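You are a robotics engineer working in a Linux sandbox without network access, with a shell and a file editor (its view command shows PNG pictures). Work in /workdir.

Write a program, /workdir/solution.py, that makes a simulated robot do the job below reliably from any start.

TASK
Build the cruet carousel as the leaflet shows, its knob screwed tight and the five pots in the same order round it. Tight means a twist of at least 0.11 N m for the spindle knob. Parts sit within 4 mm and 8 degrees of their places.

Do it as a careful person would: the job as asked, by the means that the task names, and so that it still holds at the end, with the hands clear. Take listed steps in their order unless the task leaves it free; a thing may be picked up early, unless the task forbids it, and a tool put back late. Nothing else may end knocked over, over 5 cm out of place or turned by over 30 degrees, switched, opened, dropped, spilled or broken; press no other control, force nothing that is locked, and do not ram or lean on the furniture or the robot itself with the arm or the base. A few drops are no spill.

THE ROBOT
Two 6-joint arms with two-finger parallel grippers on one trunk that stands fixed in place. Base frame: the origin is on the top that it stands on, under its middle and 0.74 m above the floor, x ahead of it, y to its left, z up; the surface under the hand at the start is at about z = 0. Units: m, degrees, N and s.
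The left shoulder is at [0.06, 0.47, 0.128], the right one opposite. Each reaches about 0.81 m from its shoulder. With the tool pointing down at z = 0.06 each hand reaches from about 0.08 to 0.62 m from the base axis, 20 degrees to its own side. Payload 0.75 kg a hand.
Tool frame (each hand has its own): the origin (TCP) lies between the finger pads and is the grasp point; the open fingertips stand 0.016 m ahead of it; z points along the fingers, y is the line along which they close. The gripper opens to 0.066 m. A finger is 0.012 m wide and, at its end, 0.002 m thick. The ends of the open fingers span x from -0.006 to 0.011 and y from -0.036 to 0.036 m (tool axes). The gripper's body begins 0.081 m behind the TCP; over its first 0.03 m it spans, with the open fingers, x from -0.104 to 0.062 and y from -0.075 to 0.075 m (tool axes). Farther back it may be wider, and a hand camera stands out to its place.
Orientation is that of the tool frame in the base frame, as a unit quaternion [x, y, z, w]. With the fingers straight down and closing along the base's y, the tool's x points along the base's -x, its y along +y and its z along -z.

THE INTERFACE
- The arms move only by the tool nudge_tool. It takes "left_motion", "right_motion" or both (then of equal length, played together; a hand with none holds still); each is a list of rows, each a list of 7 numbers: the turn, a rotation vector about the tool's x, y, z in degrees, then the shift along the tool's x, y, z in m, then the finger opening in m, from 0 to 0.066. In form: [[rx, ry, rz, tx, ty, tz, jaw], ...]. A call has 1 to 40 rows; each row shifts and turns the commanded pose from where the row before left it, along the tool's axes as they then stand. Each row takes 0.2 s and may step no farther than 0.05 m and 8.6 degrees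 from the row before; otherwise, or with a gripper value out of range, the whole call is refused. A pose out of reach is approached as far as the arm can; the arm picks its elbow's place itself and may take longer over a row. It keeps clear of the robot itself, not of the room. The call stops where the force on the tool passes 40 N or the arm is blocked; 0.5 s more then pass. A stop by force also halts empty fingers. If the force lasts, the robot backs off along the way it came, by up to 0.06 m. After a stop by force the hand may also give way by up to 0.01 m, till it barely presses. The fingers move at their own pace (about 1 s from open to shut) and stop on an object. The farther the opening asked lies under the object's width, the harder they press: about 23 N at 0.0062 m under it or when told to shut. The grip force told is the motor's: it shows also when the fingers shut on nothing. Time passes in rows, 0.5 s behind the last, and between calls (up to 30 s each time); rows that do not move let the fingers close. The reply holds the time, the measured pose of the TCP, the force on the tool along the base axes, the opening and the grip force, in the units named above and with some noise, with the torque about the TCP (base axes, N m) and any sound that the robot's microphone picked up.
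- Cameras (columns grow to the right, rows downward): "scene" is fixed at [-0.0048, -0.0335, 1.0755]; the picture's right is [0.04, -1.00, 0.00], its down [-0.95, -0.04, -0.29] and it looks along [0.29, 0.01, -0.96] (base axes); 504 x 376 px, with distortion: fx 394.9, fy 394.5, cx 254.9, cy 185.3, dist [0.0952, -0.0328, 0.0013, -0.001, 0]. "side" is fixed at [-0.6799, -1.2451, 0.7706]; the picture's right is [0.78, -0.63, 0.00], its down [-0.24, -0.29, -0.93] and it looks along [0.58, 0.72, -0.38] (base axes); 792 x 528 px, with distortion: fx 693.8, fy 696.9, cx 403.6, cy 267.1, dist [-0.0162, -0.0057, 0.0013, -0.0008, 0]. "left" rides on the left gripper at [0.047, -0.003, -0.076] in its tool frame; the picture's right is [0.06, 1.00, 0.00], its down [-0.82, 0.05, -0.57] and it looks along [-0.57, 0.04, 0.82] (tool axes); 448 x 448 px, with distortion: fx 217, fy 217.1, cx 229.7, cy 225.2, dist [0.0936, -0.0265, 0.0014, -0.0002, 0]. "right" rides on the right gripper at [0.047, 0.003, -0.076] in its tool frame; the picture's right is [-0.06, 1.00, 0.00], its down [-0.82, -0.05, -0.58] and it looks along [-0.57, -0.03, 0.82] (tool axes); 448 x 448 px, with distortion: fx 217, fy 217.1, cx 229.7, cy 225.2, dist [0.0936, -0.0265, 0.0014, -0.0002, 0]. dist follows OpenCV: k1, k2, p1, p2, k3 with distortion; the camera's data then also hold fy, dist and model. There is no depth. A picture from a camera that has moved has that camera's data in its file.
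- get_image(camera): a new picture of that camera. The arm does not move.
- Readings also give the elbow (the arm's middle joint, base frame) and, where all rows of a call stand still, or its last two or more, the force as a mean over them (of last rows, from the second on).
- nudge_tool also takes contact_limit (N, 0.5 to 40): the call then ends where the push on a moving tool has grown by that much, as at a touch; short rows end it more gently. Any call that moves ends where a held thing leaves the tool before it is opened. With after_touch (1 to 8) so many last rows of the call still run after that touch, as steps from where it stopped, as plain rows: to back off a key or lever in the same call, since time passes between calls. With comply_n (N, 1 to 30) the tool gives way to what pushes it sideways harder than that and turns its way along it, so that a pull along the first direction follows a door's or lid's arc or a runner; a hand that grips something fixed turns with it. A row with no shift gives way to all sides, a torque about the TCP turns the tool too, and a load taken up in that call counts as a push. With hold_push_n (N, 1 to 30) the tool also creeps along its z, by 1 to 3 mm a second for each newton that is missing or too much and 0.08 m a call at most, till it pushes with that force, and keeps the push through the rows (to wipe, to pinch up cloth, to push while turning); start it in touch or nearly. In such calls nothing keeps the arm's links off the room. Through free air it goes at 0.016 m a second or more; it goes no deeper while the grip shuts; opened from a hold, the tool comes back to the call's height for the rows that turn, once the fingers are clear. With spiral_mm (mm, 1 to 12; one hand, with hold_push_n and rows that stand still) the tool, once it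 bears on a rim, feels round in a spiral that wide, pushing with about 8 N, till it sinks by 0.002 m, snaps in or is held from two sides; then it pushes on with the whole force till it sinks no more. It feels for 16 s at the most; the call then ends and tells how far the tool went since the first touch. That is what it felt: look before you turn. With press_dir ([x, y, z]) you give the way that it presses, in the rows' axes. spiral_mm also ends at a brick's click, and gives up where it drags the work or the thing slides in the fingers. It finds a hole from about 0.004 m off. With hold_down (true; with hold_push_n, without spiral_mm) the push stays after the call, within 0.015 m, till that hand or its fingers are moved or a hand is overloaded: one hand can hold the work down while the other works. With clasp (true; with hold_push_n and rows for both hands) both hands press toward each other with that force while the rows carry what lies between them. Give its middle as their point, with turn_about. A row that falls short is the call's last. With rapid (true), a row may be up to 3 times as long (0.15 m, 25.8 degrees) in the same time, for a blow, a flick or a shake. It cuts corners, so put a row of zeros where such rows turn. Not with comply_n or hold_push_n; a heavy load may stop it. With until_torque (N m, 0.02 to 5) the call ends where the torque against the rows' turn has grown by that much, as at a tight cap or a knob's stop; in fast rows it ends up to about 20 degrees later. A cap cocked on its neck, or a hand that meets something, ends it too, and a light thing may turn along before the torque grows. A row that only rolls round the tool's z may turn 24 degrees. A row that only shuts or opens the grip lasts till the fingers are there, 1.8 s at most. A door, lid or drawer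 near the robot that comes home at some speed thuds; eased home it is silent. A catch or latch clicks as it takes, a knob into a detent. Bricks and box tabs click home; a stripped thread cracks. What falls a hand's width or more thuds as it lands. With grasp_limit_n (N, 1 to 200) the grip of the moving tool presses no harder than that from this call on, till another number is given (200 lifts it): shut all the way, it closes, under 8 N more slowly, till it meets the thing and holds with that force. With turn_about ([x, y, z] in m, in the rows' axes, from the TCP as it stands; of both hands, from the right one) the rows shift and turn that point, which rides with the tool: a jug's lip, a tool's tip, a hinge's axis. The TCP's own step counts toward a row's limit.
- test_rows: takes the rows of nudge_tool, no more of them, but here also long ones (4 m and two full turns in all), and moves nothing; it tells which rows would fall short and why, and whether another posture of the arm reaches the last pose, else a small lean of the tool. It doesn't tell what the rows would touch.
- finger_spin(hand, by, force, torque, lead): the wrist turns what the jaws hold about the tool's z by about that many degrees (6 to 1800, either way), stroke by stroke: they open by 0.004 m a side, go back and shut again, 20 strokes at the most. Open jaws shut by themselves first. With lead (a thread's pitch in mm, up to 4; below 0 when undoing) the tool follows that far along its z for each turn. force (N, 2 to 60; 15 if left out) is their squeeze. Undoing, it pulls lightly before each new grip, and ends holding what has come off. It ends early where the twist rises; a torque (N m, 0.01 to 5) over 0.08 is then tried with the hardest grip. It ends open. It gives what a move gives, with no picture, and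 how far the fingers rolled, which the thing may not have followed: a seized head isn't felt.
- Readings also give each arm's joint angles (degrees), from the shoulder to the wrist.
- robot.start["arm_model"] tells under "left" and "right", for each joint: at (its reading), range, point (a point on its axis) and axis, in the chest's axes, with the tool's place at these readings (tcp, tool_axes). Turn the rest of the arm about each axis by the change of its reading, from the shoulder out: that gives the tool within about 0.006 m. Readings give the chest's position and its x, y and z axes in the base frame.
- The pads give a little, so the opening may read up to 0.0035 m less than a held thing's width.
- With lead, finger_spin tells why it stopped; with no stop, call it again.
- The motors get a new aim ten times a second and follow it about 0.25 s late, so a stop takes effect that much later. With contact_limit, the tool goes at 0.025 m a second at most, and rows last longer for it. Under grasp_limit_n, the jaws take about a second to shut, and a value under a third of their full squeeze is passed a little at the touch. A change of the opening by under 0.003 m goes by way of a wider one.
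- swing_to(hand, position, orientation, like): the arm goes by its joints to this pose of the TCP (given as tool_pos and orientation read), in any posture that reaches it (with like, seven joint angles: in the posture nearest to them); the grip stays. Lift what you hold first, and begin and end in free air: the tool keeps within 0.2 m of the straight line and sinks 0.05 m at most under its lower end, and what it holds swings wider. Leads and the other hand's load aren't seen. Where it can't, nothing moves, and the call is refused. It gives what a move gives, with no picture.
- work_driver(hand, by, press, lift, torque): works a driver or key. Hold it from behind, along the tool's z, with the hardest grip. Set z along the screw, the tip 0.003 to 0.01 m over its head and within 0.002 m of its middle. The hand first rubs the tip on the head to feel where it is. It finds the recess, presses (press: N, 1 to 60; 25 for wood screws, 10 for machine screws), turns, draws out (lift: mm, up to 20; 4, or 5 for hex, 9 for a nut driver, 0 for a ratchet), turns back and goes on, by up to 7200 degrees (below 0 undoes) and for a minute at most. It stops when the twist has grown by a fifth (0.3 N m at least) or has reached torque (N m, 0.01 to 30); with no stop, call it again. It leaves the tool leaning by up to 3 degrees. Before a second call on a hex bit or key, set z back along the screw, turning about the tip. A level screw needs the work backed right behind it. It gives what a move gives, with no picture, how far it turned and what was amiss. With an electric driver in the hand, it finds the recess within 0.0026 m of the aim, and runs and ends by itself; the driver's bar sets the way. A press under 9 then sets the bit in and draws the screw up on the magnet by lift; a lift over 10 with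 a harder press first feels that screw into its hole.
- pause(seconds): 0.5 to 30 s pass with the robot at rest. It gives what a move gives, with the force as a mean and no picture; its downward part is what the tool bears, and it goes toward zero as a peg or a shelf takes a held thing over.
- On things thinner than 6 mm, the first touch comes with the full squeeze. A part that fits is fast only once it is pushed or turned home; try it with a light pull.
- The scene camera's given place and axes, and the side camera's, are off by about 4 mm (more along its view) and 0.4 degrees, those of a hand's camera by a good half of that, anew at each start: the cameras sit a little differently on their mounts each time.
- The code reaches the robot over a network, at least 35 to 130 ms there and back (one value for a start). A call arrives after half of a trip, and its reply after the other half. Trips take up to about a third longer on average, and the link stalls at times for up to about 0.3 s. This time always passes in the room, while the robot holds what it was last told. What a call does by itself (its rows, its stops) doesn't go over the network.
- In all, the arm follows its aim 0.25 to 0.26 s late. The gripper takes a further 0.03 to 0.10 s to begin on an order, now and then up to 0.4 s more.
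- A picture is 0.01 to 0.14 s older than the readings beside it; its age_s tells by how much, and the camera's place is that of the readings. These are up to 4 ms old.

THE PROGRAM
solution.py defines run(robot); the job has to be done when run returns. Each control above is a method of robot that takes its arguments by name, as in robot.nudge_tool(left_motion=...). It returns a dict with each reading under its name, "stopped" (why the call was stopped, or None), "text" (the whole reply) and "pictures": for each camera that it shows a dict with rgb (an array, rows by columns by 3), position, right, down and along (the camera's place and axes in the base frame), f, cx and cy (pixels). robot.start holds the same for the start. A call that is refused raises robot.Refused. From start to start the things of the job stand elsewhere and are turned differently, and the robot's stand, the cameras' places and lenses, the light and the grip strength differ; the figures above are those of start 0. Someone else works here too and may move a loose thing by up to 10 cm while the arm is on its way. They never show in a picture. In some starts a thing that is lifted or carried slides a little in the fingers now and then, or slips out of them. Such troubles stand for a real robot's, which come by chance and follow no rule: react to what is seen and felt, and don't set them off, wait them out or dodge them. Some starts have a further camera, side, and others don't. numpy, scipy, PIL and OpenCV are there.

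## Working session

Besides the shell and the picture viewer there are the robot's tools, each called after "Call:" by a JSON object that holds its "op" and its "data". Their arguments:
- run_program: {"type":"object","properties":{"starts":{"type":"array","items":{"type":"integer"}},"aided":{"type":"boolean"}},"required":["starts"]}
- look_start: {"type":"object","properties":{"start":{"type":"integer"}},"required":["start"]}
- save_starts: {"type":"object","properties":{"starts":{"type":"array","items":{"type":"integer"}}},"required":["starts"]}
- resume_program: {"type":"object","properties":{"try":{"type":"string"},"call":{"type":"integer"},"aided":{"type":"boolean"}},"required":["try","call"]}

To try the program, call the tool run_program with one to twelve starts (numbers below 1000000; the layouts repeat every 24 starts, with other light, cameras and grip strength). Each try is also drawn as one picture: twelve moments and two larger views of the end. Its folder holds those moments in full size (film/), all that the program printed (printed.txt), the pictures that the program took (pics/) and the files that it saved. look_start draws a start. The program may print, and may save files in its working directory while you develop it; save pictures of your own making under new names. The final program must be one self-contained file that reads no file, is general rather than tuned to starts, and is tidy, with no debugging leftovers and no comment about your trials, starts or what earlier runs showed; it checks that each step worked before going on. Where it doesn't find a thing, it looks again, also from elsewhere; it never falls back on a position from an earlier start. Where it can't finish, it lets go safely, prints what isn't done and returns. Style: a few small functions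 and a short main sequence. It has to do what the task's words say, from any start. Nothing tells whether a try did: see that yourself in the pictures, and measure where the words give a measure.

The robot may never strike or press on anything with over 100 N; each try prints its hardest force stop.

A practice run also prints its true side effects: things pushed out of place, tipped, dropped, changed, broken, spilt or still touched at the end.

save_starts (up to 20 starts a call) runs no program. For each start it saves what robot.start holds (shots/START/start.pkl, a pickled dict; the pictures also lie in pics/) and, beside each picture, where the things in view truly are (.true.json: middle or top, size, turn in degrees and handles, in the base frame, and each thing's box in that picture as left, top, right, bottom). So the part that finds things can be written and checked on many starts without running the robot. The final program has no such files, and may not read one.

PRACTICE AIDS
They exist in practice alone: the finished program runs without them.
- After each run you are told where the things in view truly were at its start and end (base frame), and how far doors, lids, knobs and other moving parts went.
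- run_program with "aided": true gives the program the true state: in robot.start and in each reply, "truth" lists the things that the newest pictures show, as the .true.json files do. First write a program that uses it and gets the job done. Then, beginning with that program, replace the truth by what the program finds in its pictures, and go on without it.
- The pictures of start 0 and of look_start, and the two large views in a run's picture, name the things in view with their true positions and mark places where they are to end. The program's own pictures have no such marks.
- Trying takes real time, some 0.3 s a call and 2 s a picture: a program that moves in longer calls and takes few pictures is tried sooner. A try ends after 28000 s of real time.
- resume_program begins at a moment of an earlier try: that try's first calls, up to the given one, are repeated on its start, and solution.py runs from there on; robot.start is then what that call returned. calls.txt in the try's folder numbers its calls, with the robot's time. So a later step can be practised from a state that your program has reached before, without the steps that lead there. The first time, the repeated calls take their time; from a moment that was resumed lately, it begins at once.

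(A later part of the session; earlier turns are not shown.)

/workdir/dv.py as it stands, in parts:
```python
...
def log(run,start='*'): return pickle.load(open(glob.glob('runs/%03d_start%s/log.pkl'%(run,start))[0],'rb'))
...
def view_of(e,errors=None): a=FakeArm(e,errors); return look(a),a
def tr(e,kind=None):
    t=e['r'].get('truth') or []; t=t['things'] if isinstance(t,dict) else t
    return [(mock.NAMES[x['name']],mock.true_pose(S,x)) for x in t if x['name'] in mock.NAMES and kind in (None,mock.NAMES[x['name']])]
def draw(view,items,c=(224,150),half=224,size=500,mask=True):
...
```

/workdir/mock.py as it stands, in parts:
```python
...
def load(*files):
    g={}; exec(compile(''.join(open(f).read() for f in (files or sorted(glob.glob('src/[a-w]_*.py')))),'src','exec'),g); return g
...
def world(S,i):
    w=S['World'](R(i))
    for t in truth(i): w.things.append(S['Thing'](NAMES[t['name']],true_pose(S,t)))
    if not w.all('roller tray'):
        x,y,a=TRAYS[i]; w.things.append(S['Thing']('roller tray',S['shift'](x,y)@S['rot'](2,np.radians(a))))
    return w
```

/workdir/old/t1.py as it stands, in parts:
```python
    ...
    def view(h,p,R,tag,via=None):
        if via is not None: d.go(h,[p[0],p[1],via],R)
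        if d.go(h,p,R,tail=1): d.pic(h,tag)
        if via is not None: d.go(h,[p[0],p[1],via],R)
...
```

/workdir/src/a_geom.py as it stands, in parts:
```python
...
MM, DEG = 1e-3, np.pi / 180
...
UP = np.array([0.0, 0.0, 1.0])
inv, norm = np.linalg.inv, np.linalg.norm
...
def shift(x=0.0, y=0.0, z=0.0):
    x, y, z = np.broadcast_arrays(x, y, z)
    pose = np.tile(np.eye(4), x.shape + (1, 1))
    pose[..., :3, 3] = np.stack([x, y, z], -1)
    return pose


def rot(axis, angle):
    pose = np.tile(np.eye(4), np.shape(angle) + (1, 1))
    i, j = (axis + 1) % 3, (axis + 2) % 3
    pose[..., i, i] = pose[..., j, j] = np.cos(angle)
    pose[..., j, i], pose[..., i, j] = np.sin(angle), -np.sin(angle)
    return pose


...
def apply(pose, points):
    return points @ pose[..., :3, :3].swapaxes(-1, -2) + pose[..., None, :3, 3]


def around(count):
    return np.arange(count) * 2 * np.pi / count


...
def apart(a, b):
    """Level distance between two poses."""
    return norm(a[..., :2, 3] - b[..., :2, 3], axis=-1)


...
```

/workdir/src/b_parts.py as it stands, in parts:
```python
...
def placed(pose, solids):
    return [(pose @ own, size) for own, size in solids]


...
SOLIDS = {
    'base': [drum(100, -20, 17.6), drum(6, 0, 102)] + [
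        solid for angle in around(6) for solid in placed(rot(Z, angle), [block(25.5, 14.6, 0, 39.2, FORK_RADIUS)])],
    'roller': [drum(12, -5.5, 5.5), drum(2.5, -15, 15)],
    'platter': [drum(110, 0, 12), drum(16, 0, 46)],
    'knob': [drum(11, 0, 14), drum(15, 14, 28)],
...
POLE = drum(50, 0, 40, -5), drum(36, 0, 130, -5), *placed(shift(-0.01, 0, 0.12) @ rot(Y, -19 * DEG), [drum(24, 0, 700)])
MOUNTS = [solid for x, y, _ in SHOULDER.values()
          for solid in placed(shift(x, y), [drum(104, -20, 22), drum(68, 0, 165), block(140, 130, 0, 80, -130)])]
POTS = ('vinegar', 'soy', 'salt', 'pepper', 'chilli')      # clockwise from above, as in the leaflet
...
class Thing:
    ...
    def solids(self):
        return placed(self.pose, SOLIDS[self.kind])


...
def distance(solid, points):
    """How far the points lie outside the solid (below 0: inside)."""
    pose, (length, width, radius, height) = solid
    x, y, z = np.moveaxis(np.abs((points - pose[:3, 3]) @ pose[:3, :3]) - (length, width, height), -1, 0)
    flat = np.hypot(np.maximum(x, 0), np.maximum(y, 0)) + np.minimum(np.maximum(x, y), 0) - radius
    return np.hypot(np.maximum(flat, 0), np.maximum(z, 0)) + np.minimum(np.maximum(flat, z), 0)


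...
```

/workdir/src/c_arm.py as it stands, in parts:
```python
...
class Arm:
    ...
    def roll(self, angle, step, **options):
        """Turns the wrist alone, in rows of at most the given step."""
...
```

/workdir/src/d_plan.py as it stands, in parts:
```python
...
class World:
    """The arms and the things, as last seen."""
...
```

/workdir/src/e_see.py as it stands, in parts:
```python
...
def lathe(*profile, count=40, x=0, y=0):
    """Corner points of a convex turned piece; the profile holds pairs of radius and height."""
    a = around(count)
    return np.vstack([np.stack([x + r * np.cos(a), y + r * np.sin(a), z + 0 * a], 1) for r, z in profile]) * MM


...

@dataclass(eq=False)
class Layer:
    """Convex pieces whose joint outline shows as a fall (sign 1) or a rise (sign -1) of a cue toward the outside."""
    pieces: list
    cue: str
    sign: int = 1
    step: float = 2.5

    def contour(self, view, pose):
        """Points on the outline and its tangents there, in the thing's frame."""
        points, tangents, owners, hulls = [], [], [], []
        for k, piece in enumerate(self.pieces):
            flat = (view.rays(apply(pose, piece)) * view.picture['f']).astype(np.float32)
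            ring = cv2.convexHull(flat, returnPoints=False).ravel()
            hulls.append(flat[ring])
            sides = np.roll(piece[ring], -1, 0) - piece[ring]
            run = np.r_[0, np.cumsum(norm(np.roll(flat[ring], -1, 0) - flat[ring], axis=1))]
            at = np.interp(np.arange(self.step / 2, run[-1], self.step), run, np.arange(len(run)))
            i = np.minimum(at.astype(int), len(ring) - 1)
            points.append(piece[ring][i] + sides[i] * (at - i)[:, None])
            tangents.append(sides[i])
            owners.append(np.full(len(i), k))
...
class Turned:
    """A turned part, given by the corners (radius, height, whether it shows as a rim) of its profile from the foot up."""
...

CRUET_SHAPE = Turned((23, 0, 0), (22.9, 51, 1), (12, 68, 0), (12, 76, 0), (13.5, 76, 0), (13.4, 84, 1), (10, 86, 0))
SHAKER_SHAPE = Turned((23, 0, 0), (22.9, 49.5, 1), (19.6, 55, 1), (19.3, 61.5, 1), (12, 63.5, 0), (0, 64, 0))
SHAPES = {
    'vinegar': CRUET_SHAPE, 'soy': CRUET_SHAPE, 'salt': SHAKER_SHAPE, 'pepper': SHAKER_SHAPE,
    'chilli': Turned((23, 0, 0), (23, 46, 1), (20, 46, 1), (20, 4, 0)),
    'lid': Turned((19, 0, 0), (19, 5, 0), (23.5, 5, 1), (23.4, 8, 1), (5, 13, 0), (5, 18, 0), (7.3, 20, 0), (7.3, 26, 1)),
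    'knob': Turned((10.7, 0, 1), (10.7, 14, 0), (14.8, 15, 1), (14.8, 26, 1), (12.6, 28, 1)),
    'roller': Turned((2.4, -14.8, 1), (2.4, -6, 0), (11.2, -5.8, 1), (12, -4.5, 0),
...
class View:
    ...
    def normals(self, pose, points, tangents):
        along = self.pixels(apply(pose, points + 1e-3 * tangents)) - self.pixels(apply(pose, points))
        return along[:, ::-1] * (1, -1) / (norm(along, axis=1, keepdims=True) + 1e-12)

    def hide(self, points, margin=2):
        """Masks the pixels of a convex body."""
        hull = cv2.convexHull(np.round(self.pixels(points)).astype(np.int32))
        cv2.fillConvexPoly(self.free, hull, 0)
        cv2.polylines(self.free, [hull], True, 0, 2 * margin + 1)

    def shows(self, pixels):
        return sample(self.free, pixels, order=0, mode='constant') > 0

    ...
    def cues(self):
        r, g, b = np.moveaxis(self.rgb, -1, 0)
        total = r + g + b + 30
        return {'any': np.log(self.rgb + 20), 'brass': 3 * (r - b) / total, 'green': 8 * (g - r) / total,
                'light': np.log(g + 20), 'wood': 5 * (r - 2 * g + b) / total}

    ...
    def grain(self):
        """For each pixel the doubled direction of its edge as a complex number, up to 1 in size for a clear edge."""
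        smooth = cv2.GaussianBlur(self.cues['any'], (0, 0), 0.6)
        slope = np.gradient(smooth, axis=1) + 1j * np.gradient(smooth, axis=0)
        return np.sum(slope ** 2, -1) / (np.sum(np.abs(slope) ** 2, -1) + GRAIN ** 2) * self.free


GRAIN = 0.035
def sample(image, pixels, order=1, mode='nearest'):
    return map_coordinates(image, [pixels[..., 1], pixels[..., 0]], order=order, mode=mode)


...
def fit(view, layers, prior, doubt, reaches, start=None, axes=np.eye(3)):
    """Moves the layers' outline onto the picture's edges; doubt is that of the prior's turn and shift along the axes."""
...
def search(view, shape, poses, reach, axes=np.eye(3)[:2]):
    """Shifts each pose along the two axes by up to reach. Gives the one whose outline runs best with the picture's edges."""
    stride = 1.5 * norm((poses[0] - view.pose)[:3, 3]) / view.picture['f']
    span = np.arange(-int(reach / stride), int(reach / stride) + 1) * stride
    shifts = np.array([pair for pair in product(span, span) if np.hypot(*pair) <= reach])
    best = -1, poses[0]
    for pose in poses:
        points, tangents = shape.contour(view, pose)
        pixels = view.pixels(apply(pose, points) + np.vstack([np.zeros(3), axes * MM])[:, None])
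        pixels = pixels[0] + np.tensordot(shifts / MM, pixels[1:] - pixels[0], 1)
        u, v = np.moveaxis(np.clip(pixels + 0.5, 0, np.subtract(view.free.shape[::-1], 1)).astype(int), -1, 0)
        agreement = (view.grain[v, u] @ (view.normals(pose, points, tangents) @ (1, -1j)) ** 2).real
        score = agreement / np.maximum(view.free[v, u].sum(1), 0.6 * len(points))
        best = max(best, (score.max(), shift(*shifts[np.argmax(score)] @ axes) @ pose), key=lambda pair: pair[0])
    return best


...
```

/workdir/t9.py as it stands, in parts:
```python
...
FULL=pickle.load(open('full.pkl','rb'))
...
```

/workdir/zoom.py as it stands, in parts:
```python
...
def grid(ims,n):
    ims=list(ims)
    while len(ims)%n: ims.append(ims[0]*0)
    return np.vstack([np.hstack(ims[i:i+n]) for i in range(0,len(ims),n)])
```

```bash
cd /workdir && python - <<'E'
s=open('src/e_see.py').read()
s=s.replace("Turned((23, 0, 0),","Turned((22.7, 0.5, 1),")
open('src/e_see.py','w').write(s)
E
cat > src/f_find.py <<'E'


# ---------------------------------------------------------------- finding things

CELL = 3 * MM
TABLE = np.stack(np.meshgrid(np.arange(-0.12, 0.76, CELL), np.arange(-0.6, 0.66, CELL), [0.0], indexing='ij'), -1)[:, :, 0]
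RED = 1, -1.5, 0.5
# How a part stands out from what lies round it: weights of log red, green and blue, the least contrast,
# and the height and the radius of that spot in mm.
SPOTS = {
    'vinegar': ((0, 1, -1), 0.2, 55, 23), 'salt': ((-1, 0, 1), 0.08, 45, 23), 'pepper': ((-0.75, 1, -0.25), 0.03, 45, 23),
    'chilli': (RED, 0.2, 40, 23), 'lid': (RED, 0.2, 12, 23), 'soy': ((-0.3, 0, 1.3), 0.1, 60, 23),
    'knob': ((-0.4, -0.6, 0), 0.2, 25, 15), 'roller': ((-0.3, 0, 1.3), 0.08, 16, 11),
}


def floor_at(world, points):
    """The height of whatever a loose part would rest on there."""
    height = np.zeros(points.shape[:-1])
    for thing in world.all('roller tray', 'platter tray', 'base', 'platter'):
        pose, size = thing.solids[0]
        top = pose[Z, 3] + size[3] - (6 * MM if thing.kind == 'platter' else 0)
        inside = distance((pose, size), points * (1, 1, 0) + pose[Z, 3] * UP) < 0
        height = np.where(inside, np.maximum(height, top), height)
    return height


def spots(view, kind, floor, count):
    """The places on the table that stand out most in the manner of that kind of part."""
    weights, least, height, radius = SPOTS[kind]
    points = TABLE + (floor + height * MM)[..., None] * UP
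    pixels = view.pixels(points).astype(np.float32)
    shown = cv2.remap(view.free, pixels, None, cv2.INTER_NEAREST) & (norm(points - view.pose[:3, 3], axis=-1) < 0.5)
    cue = cv2.remap(view.cues['any'] @ np.float32(weights), pixels, None, cv2.INTER_LINEAR)
    cue = cv2.dilate(np.where(shown, cue, -9), np.ones((3, 3))) * shown
    share, total = (cv2.GaussianBlur(np.float32(a), (0, 0), 0.5 * radius * MM / CELL) for a in (shown, cue))
    mean = np.where(share > 0.4, total / np.maximum(share, 0.4), np.nan)
    steps = np.round(lathe((1.6 * radius + 6, 0), count=8)[:, :2] / CELL).astype(int)
    ring = np.sort(np.nan_to_num([np.roll(mean, step, (0, 1)) for step in steps], nan=-9), 0)
    contrast = np.nan_to_num(np.where(ring[-3] > -9, mean - ring[-2], 0)) * shown
    peaks = (contrast > least) & (contrast == cv2.dilate(contrast, np.ones((9, 9))))
    note_c[:] = np.sort(-contrast[peaks])[:count]
    return (points[peaks] - height * MM * UP)[np.argsort(-contrast[peaks])[:count]]

note_c = []

def resting_poses(kind):
    """The ways in which a part rests over the origin, in groups, the usual one first."""
    if kind == 'roller':
        return [shift(z=12 * MM) @ rot(Z, around(count) * share) @ rot(Y, tilt * DEG)
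                for count, share, tilt in ((15, 0.5, 90), (24, 1, 46))]
    if kind in POTS:
        length = SHAPES[kind].profile[-1, 1]
        return [np.eye(4)[None], shift(z=23 * MM) @ rot(Z, around(30)) @ rot(Y, np.pi / 2) @ shift(z=-length / 2)]
    return [np.eye(4)[None]]


def match(view, kind, place, reach):
    """The part near the place on the floor, with a score for how well the picture shows it."""
    shape, best = SHAPES[kind], (-1, None)
    for rank, poses in enumerate(resting_poses(kind)):
        if best[0] < 0.45:
            _, pose = search(view, shape, shift(*place) @ poses, reach)
            pose = fit(view, [shape], pose, [0.3 * DEG, 0.3 * DEG, 10 * DEG, 0.01, 0.01, 1 * MM], (3, 2, 1.5)).pose
            best = max(best, (search(view, shape, pose[None], 0)[0] - 0.04 * rank, pose), key=lambda pair: pair[0])
    return best
E
cat > t21.py <<'E'
from t9 import *
import collections
class W:
    def __init__(s,e): 
        s.things=[Thing(k,p,f) for k,p,f in e['things']]
    all=World.all
def box(solid):
    pose,(l,w,r,h)=solid
    return apply(pose,np.array([(x*l+r*np.cos(a),y*w+r*np.sin(a),z*h) for x in(-1,1) for y in (-1,1) for z in (-1,1) for a in around(12)]))
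R=collections.defaultdict(list); out=[]
for st in (22,15,38,27):
  L=log(17,st); 
  for e in L:
    if not e.get('tag'): continue
    v,a=view_of(e,FULL[st,e['kw']['camera']]); w=W(e); t0=time.time()
    for s in list(POLE)+MOUNTS+[s for t in w.all('leaflet','base','platter') for s in t.solids]+[s for t in w.all('roller tray') for s in t.solids[5:]]: v.hide(box(s))
    floor=floor_at(w,TABLE)
    true=[(t.kind,t.pose) for t in w.all(*SHAPES)]
    true=[(k,min([p]+[q for _,q in tr(e,k) if apart(p,q)<0.02],key=lambda q:q is p)) if k=='roller' else (k,(tr(e,k)+[(k,p)])[0][1]) for k,p in true]
    for k in SPOTS:
        vis=[p for kk,p in true if kk==k and norm((p-v.pose)[:3,3])<0.45 and v.shows(v.pixels(box(placed(p,SOLIDS[k])[0])[::5]*1)).mean()>0.85]
        hit=set(); acc=[]
        for i,pl in enumerate(spots(v,k,floor,6 if k=='roller' else 2)):
            sc,p=match(v,k,pl,0.012 if k=='roller' else 0.025)
            near=min(true,key=lambda x:apart(x[1],p)); good=near[0]==k and apart(near[1],p)<0.012
            R[k,good].append((sc,-note_c[i],i))
            out.append((st,e['n'],k,good,sc,-note_c[i],near[0] if apart(near[1],p)<0.04 else '-',p,pl))
            if good: hit.add(id(near[1])); acc.append(p)
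        for p in vis:
            if id(p) not in hit: print('miss',st,e['n'],k,p[:3,3],'%.2f'%norm((p-v.pose)[:3,3]))
        for p in acc:
            if k!='roller':
                for s in placed(p,SOLIDS[k]): v.hide(box(s))
  print(st,time.time()-t0)
for k in SPOTS:
    g,b=np.array(R[k,True]),np.array(R[k,False]).reshape(-1,3)
    print(k,len(g),'score',np.percentile(g[:,0],[0,10,50]),'contrast',np.percentile(g[:,1],[0,10,50]),'| false',len(b),[('%.2f/%.2f'%(x[4],x[5]),x[6]) for x in sorted([x for x in out if x[2]==k and not x[3]],key=lambda x:-x[4])[:6]])
pickle.dump(out,open('cands.pkl','wb'))
E
python t21.py
```

```text
miss 22 31 pepper [0.43 0.34 0.03] 0.42
miss 22 35 pepper [0.43 0.34 0.03] 0.37
miss 22 43 soy [0.34 0.3  0.01] 0.22
miss 22 47 pepper [0.43 0.34 0.03] 0.20
22 2.9094204902648926
miss 15 39 salt [0.4  0.51 0.  ] 0.36
miss 15 57 roller [0.31 0.48 0.01] 0.21
miss 15 59 roller [0.31 0.48 0.01] 0.19
miss 15 67 salt [0.4  0.51 0.  ] 0.22
miss 15 67 roller [0.31 0.48 0.01] 0.21
15 5.419396162033081
miss 38 31 salt [0.12 0.21 0.  ] 0.38
miss 38 33 salt [0.12 0.21 0.  ] 0.38
miss 38 39 pepper [0.38 0.38 0.  ] 0.36
miss 38 53 soy [0.21 0.36 0.01] 0.22
miss 38 55 salt [0.12 0.21 0.  ] 0.27
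miss 38 63 pepper [0.38 0.38 0.  ] 0.22
miss 38 67 roller [0.34 0.17 0.02] 0.33
miss 38 82 knob [ 0.09 -0.19  0.  ] 0.20
38 6.8012611865997314
miss 27 65 roller [0.17 0.03 0.01] 0.43
miss 27 74 knob [ 0.11 -0.1   0.  ] 0.38
27 4.548314571380615
vinegar 30 score [0.29 0.41 0.71] contrast [0.3  0.52 0.73] | false 116 [('0.45/0.23', '-'), ('0.44/0.26', 'roller'), ('0.43/0.62', 'vinegar'), ('0.43/0.24', '-'), ('0.42/0.47', '-'), ('0.41/0.22', '-')]
salt 29 score [0.38 0.62 0.74] contrast [0.2  0.34 0.4 ] | false 177 [('0.82/0.32', 'pepper'), ('0.81/0.40', 'pepper'), ('0.78/0.30', 'pepper'), ('0.75/0.25', 'chilli'), ('0.75/0.36', 'pepper'), ('0.73/0.35', 'pepper')]
pepper 12 score [0.49 0.64 0.71] contrast [0.07 0.11 0.15] | false 168 [('0.68/0.25', '-'), ('0.66/0.12', 'salt'), ('0.65/0.24', '-'), ('0.62/0.11', 'chilli'), ('0.62/0.23', '-'), ('0.61/0.08', 'vinegar')]
chilli 42 score [0.22 0.75 0.86] contrast [0.44 0.62 0.78] | false 57 [('0.77/0.71', 'lid'), ('0.77/0.71', 'lid'), ('0.75/0.75', 'lid'), ('0.69/0.74', 'lid'), ('0.69/0.73', 'lid'), ('0.64/0.86', 'lid')]
lid 28 score [0.42 0.64 0.82] contrast [0.6  0.7  0.78] | false 24 [('0.60/0.74', 'chilli'), ('0.43/0.67', '-'), ('0.40/0.23', 'chilli'), ('0.28/0.20', '-'), ('0.27/0.21', '-'), ('0.27/0.20', '-')]
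soy 19 score [0.32 0.52 0.7 ] contrast [0.26 0.31 0.43] | false 200 [('0.92/0.40', 'chilli'), ('0.78/0.40', 'pepper'), ('0.66/0.39', 'salt'), ('0.65/0.65', 'pepper'), ('0.61/0.56', 'pepper'), ('0.53/0.44', '-')]
knob 15 score [0.32 0.59 0.81] contrast [0.48 0.5  0.64] | false 208 [('1.10/0.25', 'chilli'), ('0.73/0.38', 'chilli'), ('0.65/0.41', 'vinegar'), ('0.64/0.76', 'soy'), ('0.64/0.97', 'chilli'), ('0.60/0.44', 'roller')]
roller 201 score [0.19 0.32 0.44] contrast [0.12 0.33 0.45] | false 363 [('0.70/0.45', 'knob'), ('0.64/0.24', 'lid'), ('0.64/0.09', '-'), ('0.64/0.76', 'salt'), ('0.63/0.97', 'salt'), ('0.61/0.13', '-')]
```

```bash
cd /workdir && python - <<'E'
s=open('src/e_see.py').read()
s=s.replace(" + GRAIN ** 2) * self.free"," + GRAIN ** 2)")
s=s.replace('''        agreement = (view.grain[v, u] @ (view.normals(pose, points, tangents) @ (1, -1j)) ** 2).real
        score = agreement / np.maximum(view.free[v, u].sum(1), 0.6 * len(points))
''','''        shown = view.free[v, u]
        agreement = (view.grain[v, u] * shown @ (view.normals(pose, points, tangents) @ (1, -1j)) ** 2).real
        score = agreement / np.maximum(shown.sum(1), 0.85 * len(points))
''')
s=s.replace("return np.sum(slope ** 2, -1) / (np.sum(np.abs(slope) ** 2, -1) + GRAIN ** 2)","return np.complex64(np.sum(slope ** 2, -1) / (np.sum(np.abs(slope) ** 2, -1) + GRAIN ** 2))")
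open('src/e_see.py','w').write(s)
s=open('src/f_find.py').read()
a,b=s.index("RED = "),s.index("def floor_at")
s=s[:a]+'''

@dataclass
class Paint:
    """How a part stands out: by a sum of log red, green and blue beyond a least value, on a band round its axis (mm)."""
    weights: tuple
    least: float
    contrast: float
    radius: float
    height: float


PAINTS = {
    'vinegar': Paint((0, 1, -1), 0.65, 0.06, 18, 58), 'salt': Paint((-1, 0, 1), 0.22, 0.03, 21.3, 52),
    'pepper': Paint((-0.7, 1, -0.3), 0.08, 0.012, 21.3, 52), 'chilli': Paint((1, -1.5, 0.5), 0.3, 0.06, 21, 45),
    'lid': Paint((1, -1.5, 0.5), 0.3, 0.06, 17, 10), 'soy': Paint((-0.3, 0, 1.3), -9, 0.2, 18, 58),
    'knob': Paint((-0.4, -0.6, 0), 0.1, 0.25, 14, 27), 'roller': Paint((-0.3, 0, 1.3), -9, 0.12, 12, 0),
}


'''+s[b:]
a,b=s.index("def spots"),s.index("def resting_poses")
s=s[:a]+'''def tint(view, floor):
    """The picture's log colours less those of the bare table."""
    bare = view.pixels(TABLE[40:-50:5, 50:-50:5][floor[40:-50:5, 50:-50:5] == 0])
    u, v = bare[view.shows(bare)].astype(int).T
    return view.cues['any'] - np.median(view.cues['any'][v, u] if len(u) > 20 else view.cues['any'][:150:5, ::5].reshape(-1, 3), 0)


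def spots(view, paint, cue, floor, count):
    """The places on the table at which the cue stands out most as a spot of the paint's size."""
    lift = max(paint.height - 8, 16) * MM * UP
    points = TABLE + floor[..., None] * UP + lift
    pixels = view.pixels(points).astype(np.float32)
    shown = cv2.remap(view.free, pixels, None, cv2.INTER_NEAREST) & (norm(points - view.pose[:3, 3], axis=-1) < 0.48)
    cue = cv2.dilate(np.where(shown, cv2.remap(cue, pixels, None, cv2.INTER_LINEAR), -9), np.ones((3, 3))) * shown
    share, total = (cv2.GaussianBlur(np.float32(a), (0, 0), 0.5 * paint.radius * MM / CELL) for a in (shown, cue))
    mean = np.where(share > 0.4, total / np.maximum(share, 0.4), -9)
    i, j = np.nonzero(shown & (mean > -9))
    steps = np.round(lathe((1.8 * paint.radius + 4, 0), count=8)[:, :2] / CELL).astype(int)
    ring = np.sort([mean[(i + di) % mean.shape[0], (j + dj) % mean.shape[1]] for di, dj in steps], 0)
    contrast = np.zeros_like(mean)
    contrast[i, j] = (mean[i, j] - ring[-2]) * (ring[-4] > -9)
    peaks = (contrast > paint.contrast) & (contrast == cv2.dilate(contrast, np.ones((11, 11))))
    note_c[:] = np.sort(-contrast[peaks])[:count]
    return (points[peaks] - lift)[np.argsort(-contrast[peaks])[:count]]

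note_c = []


def stands_out(view, paint, cue, pose):
    """By how much the cue on the near side of the part's band exceeds that on the floor round it."""
    eye = (inv(pose) @ view.pose)[:3, 3]
    near_side = pose @ rot(Z, np.arctan2(eye[Y], eye[X]) + np.linspace(-1, 1, 11))
    band = apply(near_side, np.array([[paint.radius, 0, paint.height]]) * MM)[:, 0]
    ring = apply(pose, paint.height * MM * UP[None]) + lathe((1.8 * paint.radius + 4, 0), count=16)
    band, ring = (sample(cue, view.pixels(points)) for points in (band, ring))
    return np.percentile(band, 30) - np.median(ring)


'''+s[b:]
open('src/f_find.py','w').write(s)
s=open('t21.py').read()
s=s.replace("for k in SPOTS","for k in PAINTS").replace("    true=[(t.kind","    tn=tint(v,floor)\n    true=[(t.kind")
s=s.replace("hit=set(); acc=[]","hit=set(); acc=[]; P=PAINTS[k]; cue=np.maximum(tn@np.float32(P.weights),P.least)").replace("spots(v,k,floor,","spots(v,P,cue,floor,")
s=s.replace("R[k,good].append((sc,-note_c[i],i))","so=stands_out(v,P,cue,p); R[k,good].append((sc,-note_c[i],so))").replace(",p,pl))",",p,pl,so))")
s=s.replace("'| false',len(b),[('%.2f/%.2f'%(x[4],x[5]),x[6])","'band',np.percentile(g[:,2],[0,10,50]),'\\n    false',len(b),[('%.2f/%.2f/%.2f'%(x[4],x[5],x[9]),x[6])").replace("and not x[3]]","and not x[3] and x[9]>0.5*PAINTS[k].contrast]")
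open('t21.py','w').write(s)
E
python t21.py
```

```text
miss 22 31 pepper [0.43 0.34 0.03] 0.42
miss 22 35 pepper [0.43 0.34 0.03] 0.37
miss 22 47 pepper [0.43 0.34 0.03] 0.20
22 1.3941905498504639
miss 15 57 roller [0.31 0.48 0.01] 0.21
miss 15 59 roller [0.31 0.48 0.01] 0.19
miss 15 74 knob [ 0.18 -0.22  0.  ] 0.39
15 1.8348162174224854
miss 38 53 soy [0.21 0.36 0.01] 0.22
38 3.539393186569214
miss 27 65 roller [0.17 0.03 0.01] 0.43
27 4.466132402420044
vinegar 32 score [0.19 0.33 0.63] contrast [0.11 0.19 0.32] band [0.   0.   0.26] 
    false 23 [('0.38/0.35/0.32', '-'), ('0.36/0.11/0.10', '-'), ('0.33/0.08/0.07', '-'), ('0.28/0.25/0.18', 'vinegar'), ('0.28/0.19/0.21', '-'), ('0.24/0.36/0.44', '-')]
salt 36 score [0.24 0.35 0.71] contrast [0.08 0.11 0.27] band [0.   0.13 0.44] 
    false 28 [('0.25/0.13/0.22', '-'), ('0.12/0.06/0.06', '-'), ('0.11/0.14/0.04', '-')]
pepper 16 score [0.35 0.46 0.68] contrast [0.02 0.02 0.08] band [0.   0.02 0.11] 
    false 13 [('0.65/0.16/0.04', '-'), ('0.64/0.18/0.03', '-'), ('0.62/0.15/0.05', '-'), ('0.53/0.17/0.08', '-'), ('0.31/0.19/0.10', '-')]
chilli 43 score [0.15 0.54 0.8 ] contrast [0.14 0.47 0.65] band [0.   0.02 0.43] 
    false 42 [('0.77/0.50/0.26', 'lid'), ('0.76/0.49/0.33', 'lid'), ('0.68/0.52/0.05', 'lid'), ('0.62/0.61/0.07', 'lid'), ('0.61/0.13/0.35', 'chilli'), ('0.53/0.59/0.04', 'lid')]
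lid 29 score [0.11 0.45 0.8 ] contrast [0.07 0.45 0.59] band [0.   0.   0.25] 
    false 8 [('0.28/0.15/0.23', 'chilli')]
soy 20 score [0.18 0.36 0.57] contrast [0.35 0.35 0.51] band [-0.16 -0.04  0.27] 
    false 170 [('0.38/0.54/0.42', 'pepper'), ('0.30/0.25/0.80', '-'), ('0.26/0.29/0.15', 'roller'), ('0.22/0.70/0.48', '-'), ('0.22/0.53/0.63', '-'), ('0.21/0.28/0.20', 'lid')]
knob 16 score [0.23 0.45 0.8 ] contrast [0.47 0.48 0.56] band [0.08 0.11 0.65] 
    false 199 [('0.56/0.48/0.25', 'roller'), ('0.55/0.43/0.18', 'roller'), ('0.48/1.03/0.61', 'vinegar'), ('0.44/0.89/0.54', 'chilli'), ('0.43/0.78/0.25', 'roller'), ('0.43/0.42/0.19', 'roller')]
roller 186 score [0.15 0.29 0.41] contrast [0.13 0.32 0.42] band [-0.73 -0.43  0.3 ] 
    false 215 [('0.50/0.30/0.32', 'soy'), ('0.44/0.27/0.31', '-'), ('0.41/0.24/0.32', '-'), ('0.40/0.56/0.21', 'pepper'), ('0.38/0.18/0.13', '-'), ('0.38/0.39/0.34', 'soy')]
```

```bash
cd /workdir && cat > t22.py <<'E'
from t9 import *
out=pickle.load(open('cands.pkl','rb')); L={st:{e['n']:e for e in log(17,st)} for st in (22,15,38,27)}
def crop(x):
    e=L[x[0]][x[1]]; v,a=view_of(e,FULL[x[0],e['kw']['camera']]); k=x[2]; mid=placed(x[7],SOLIDS[k])[0][0][:3,3]; r=norm(mid-v.pose[:3,3])
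    im=draw(v,[([SHAPES[k]],x[7],(255,0,255))],v.pixels(mid),(32 if k in('roller','knob') else 60)*0.217/r,160)
    cv2.putText(im,'%s %d/%d %s'%(k[:3],x[0],x[1],'T' if x[3] else 'F'),(2,12),0,0.42,(0,255,255)); cv2.putText(im,'%.2f %.2f r%.2f'%(x[4],x[9],r),(2,154),0,0.42,(0,255,255)); return im
sel=sorted([x for x in out if x[2]=='roller' and x[3]],key=lambda x:x[9])[:24:2]+sorted([x for x in out if x[2]=='roller' and x[3] and x[9]>0.1],key=lambda x:x[4])[:12]
sel+=sorted([x for x in out if x[2]=='roller' and not x[3] and x[9]>0.06],key=lambda x:-x[4])[:12]
sel+=sorted([x for x in out if x[2]=='knob' and not x[3] and x[9]>0.12],key=lambda x:-x[4])[:6]+sorted([x for x in out if x[2]=='pepper' and not x[3]],key=lambda x:-x[4])[:6]
sel+=sorted([x for x in out if x[2]!='roller' and x[3]],key=lambda x:x[4])[:24]
cv2.imwrite('v/c.png',grid([crop(x) for x in sel],12))
E
python t22.py
```

```text
(no output)
```

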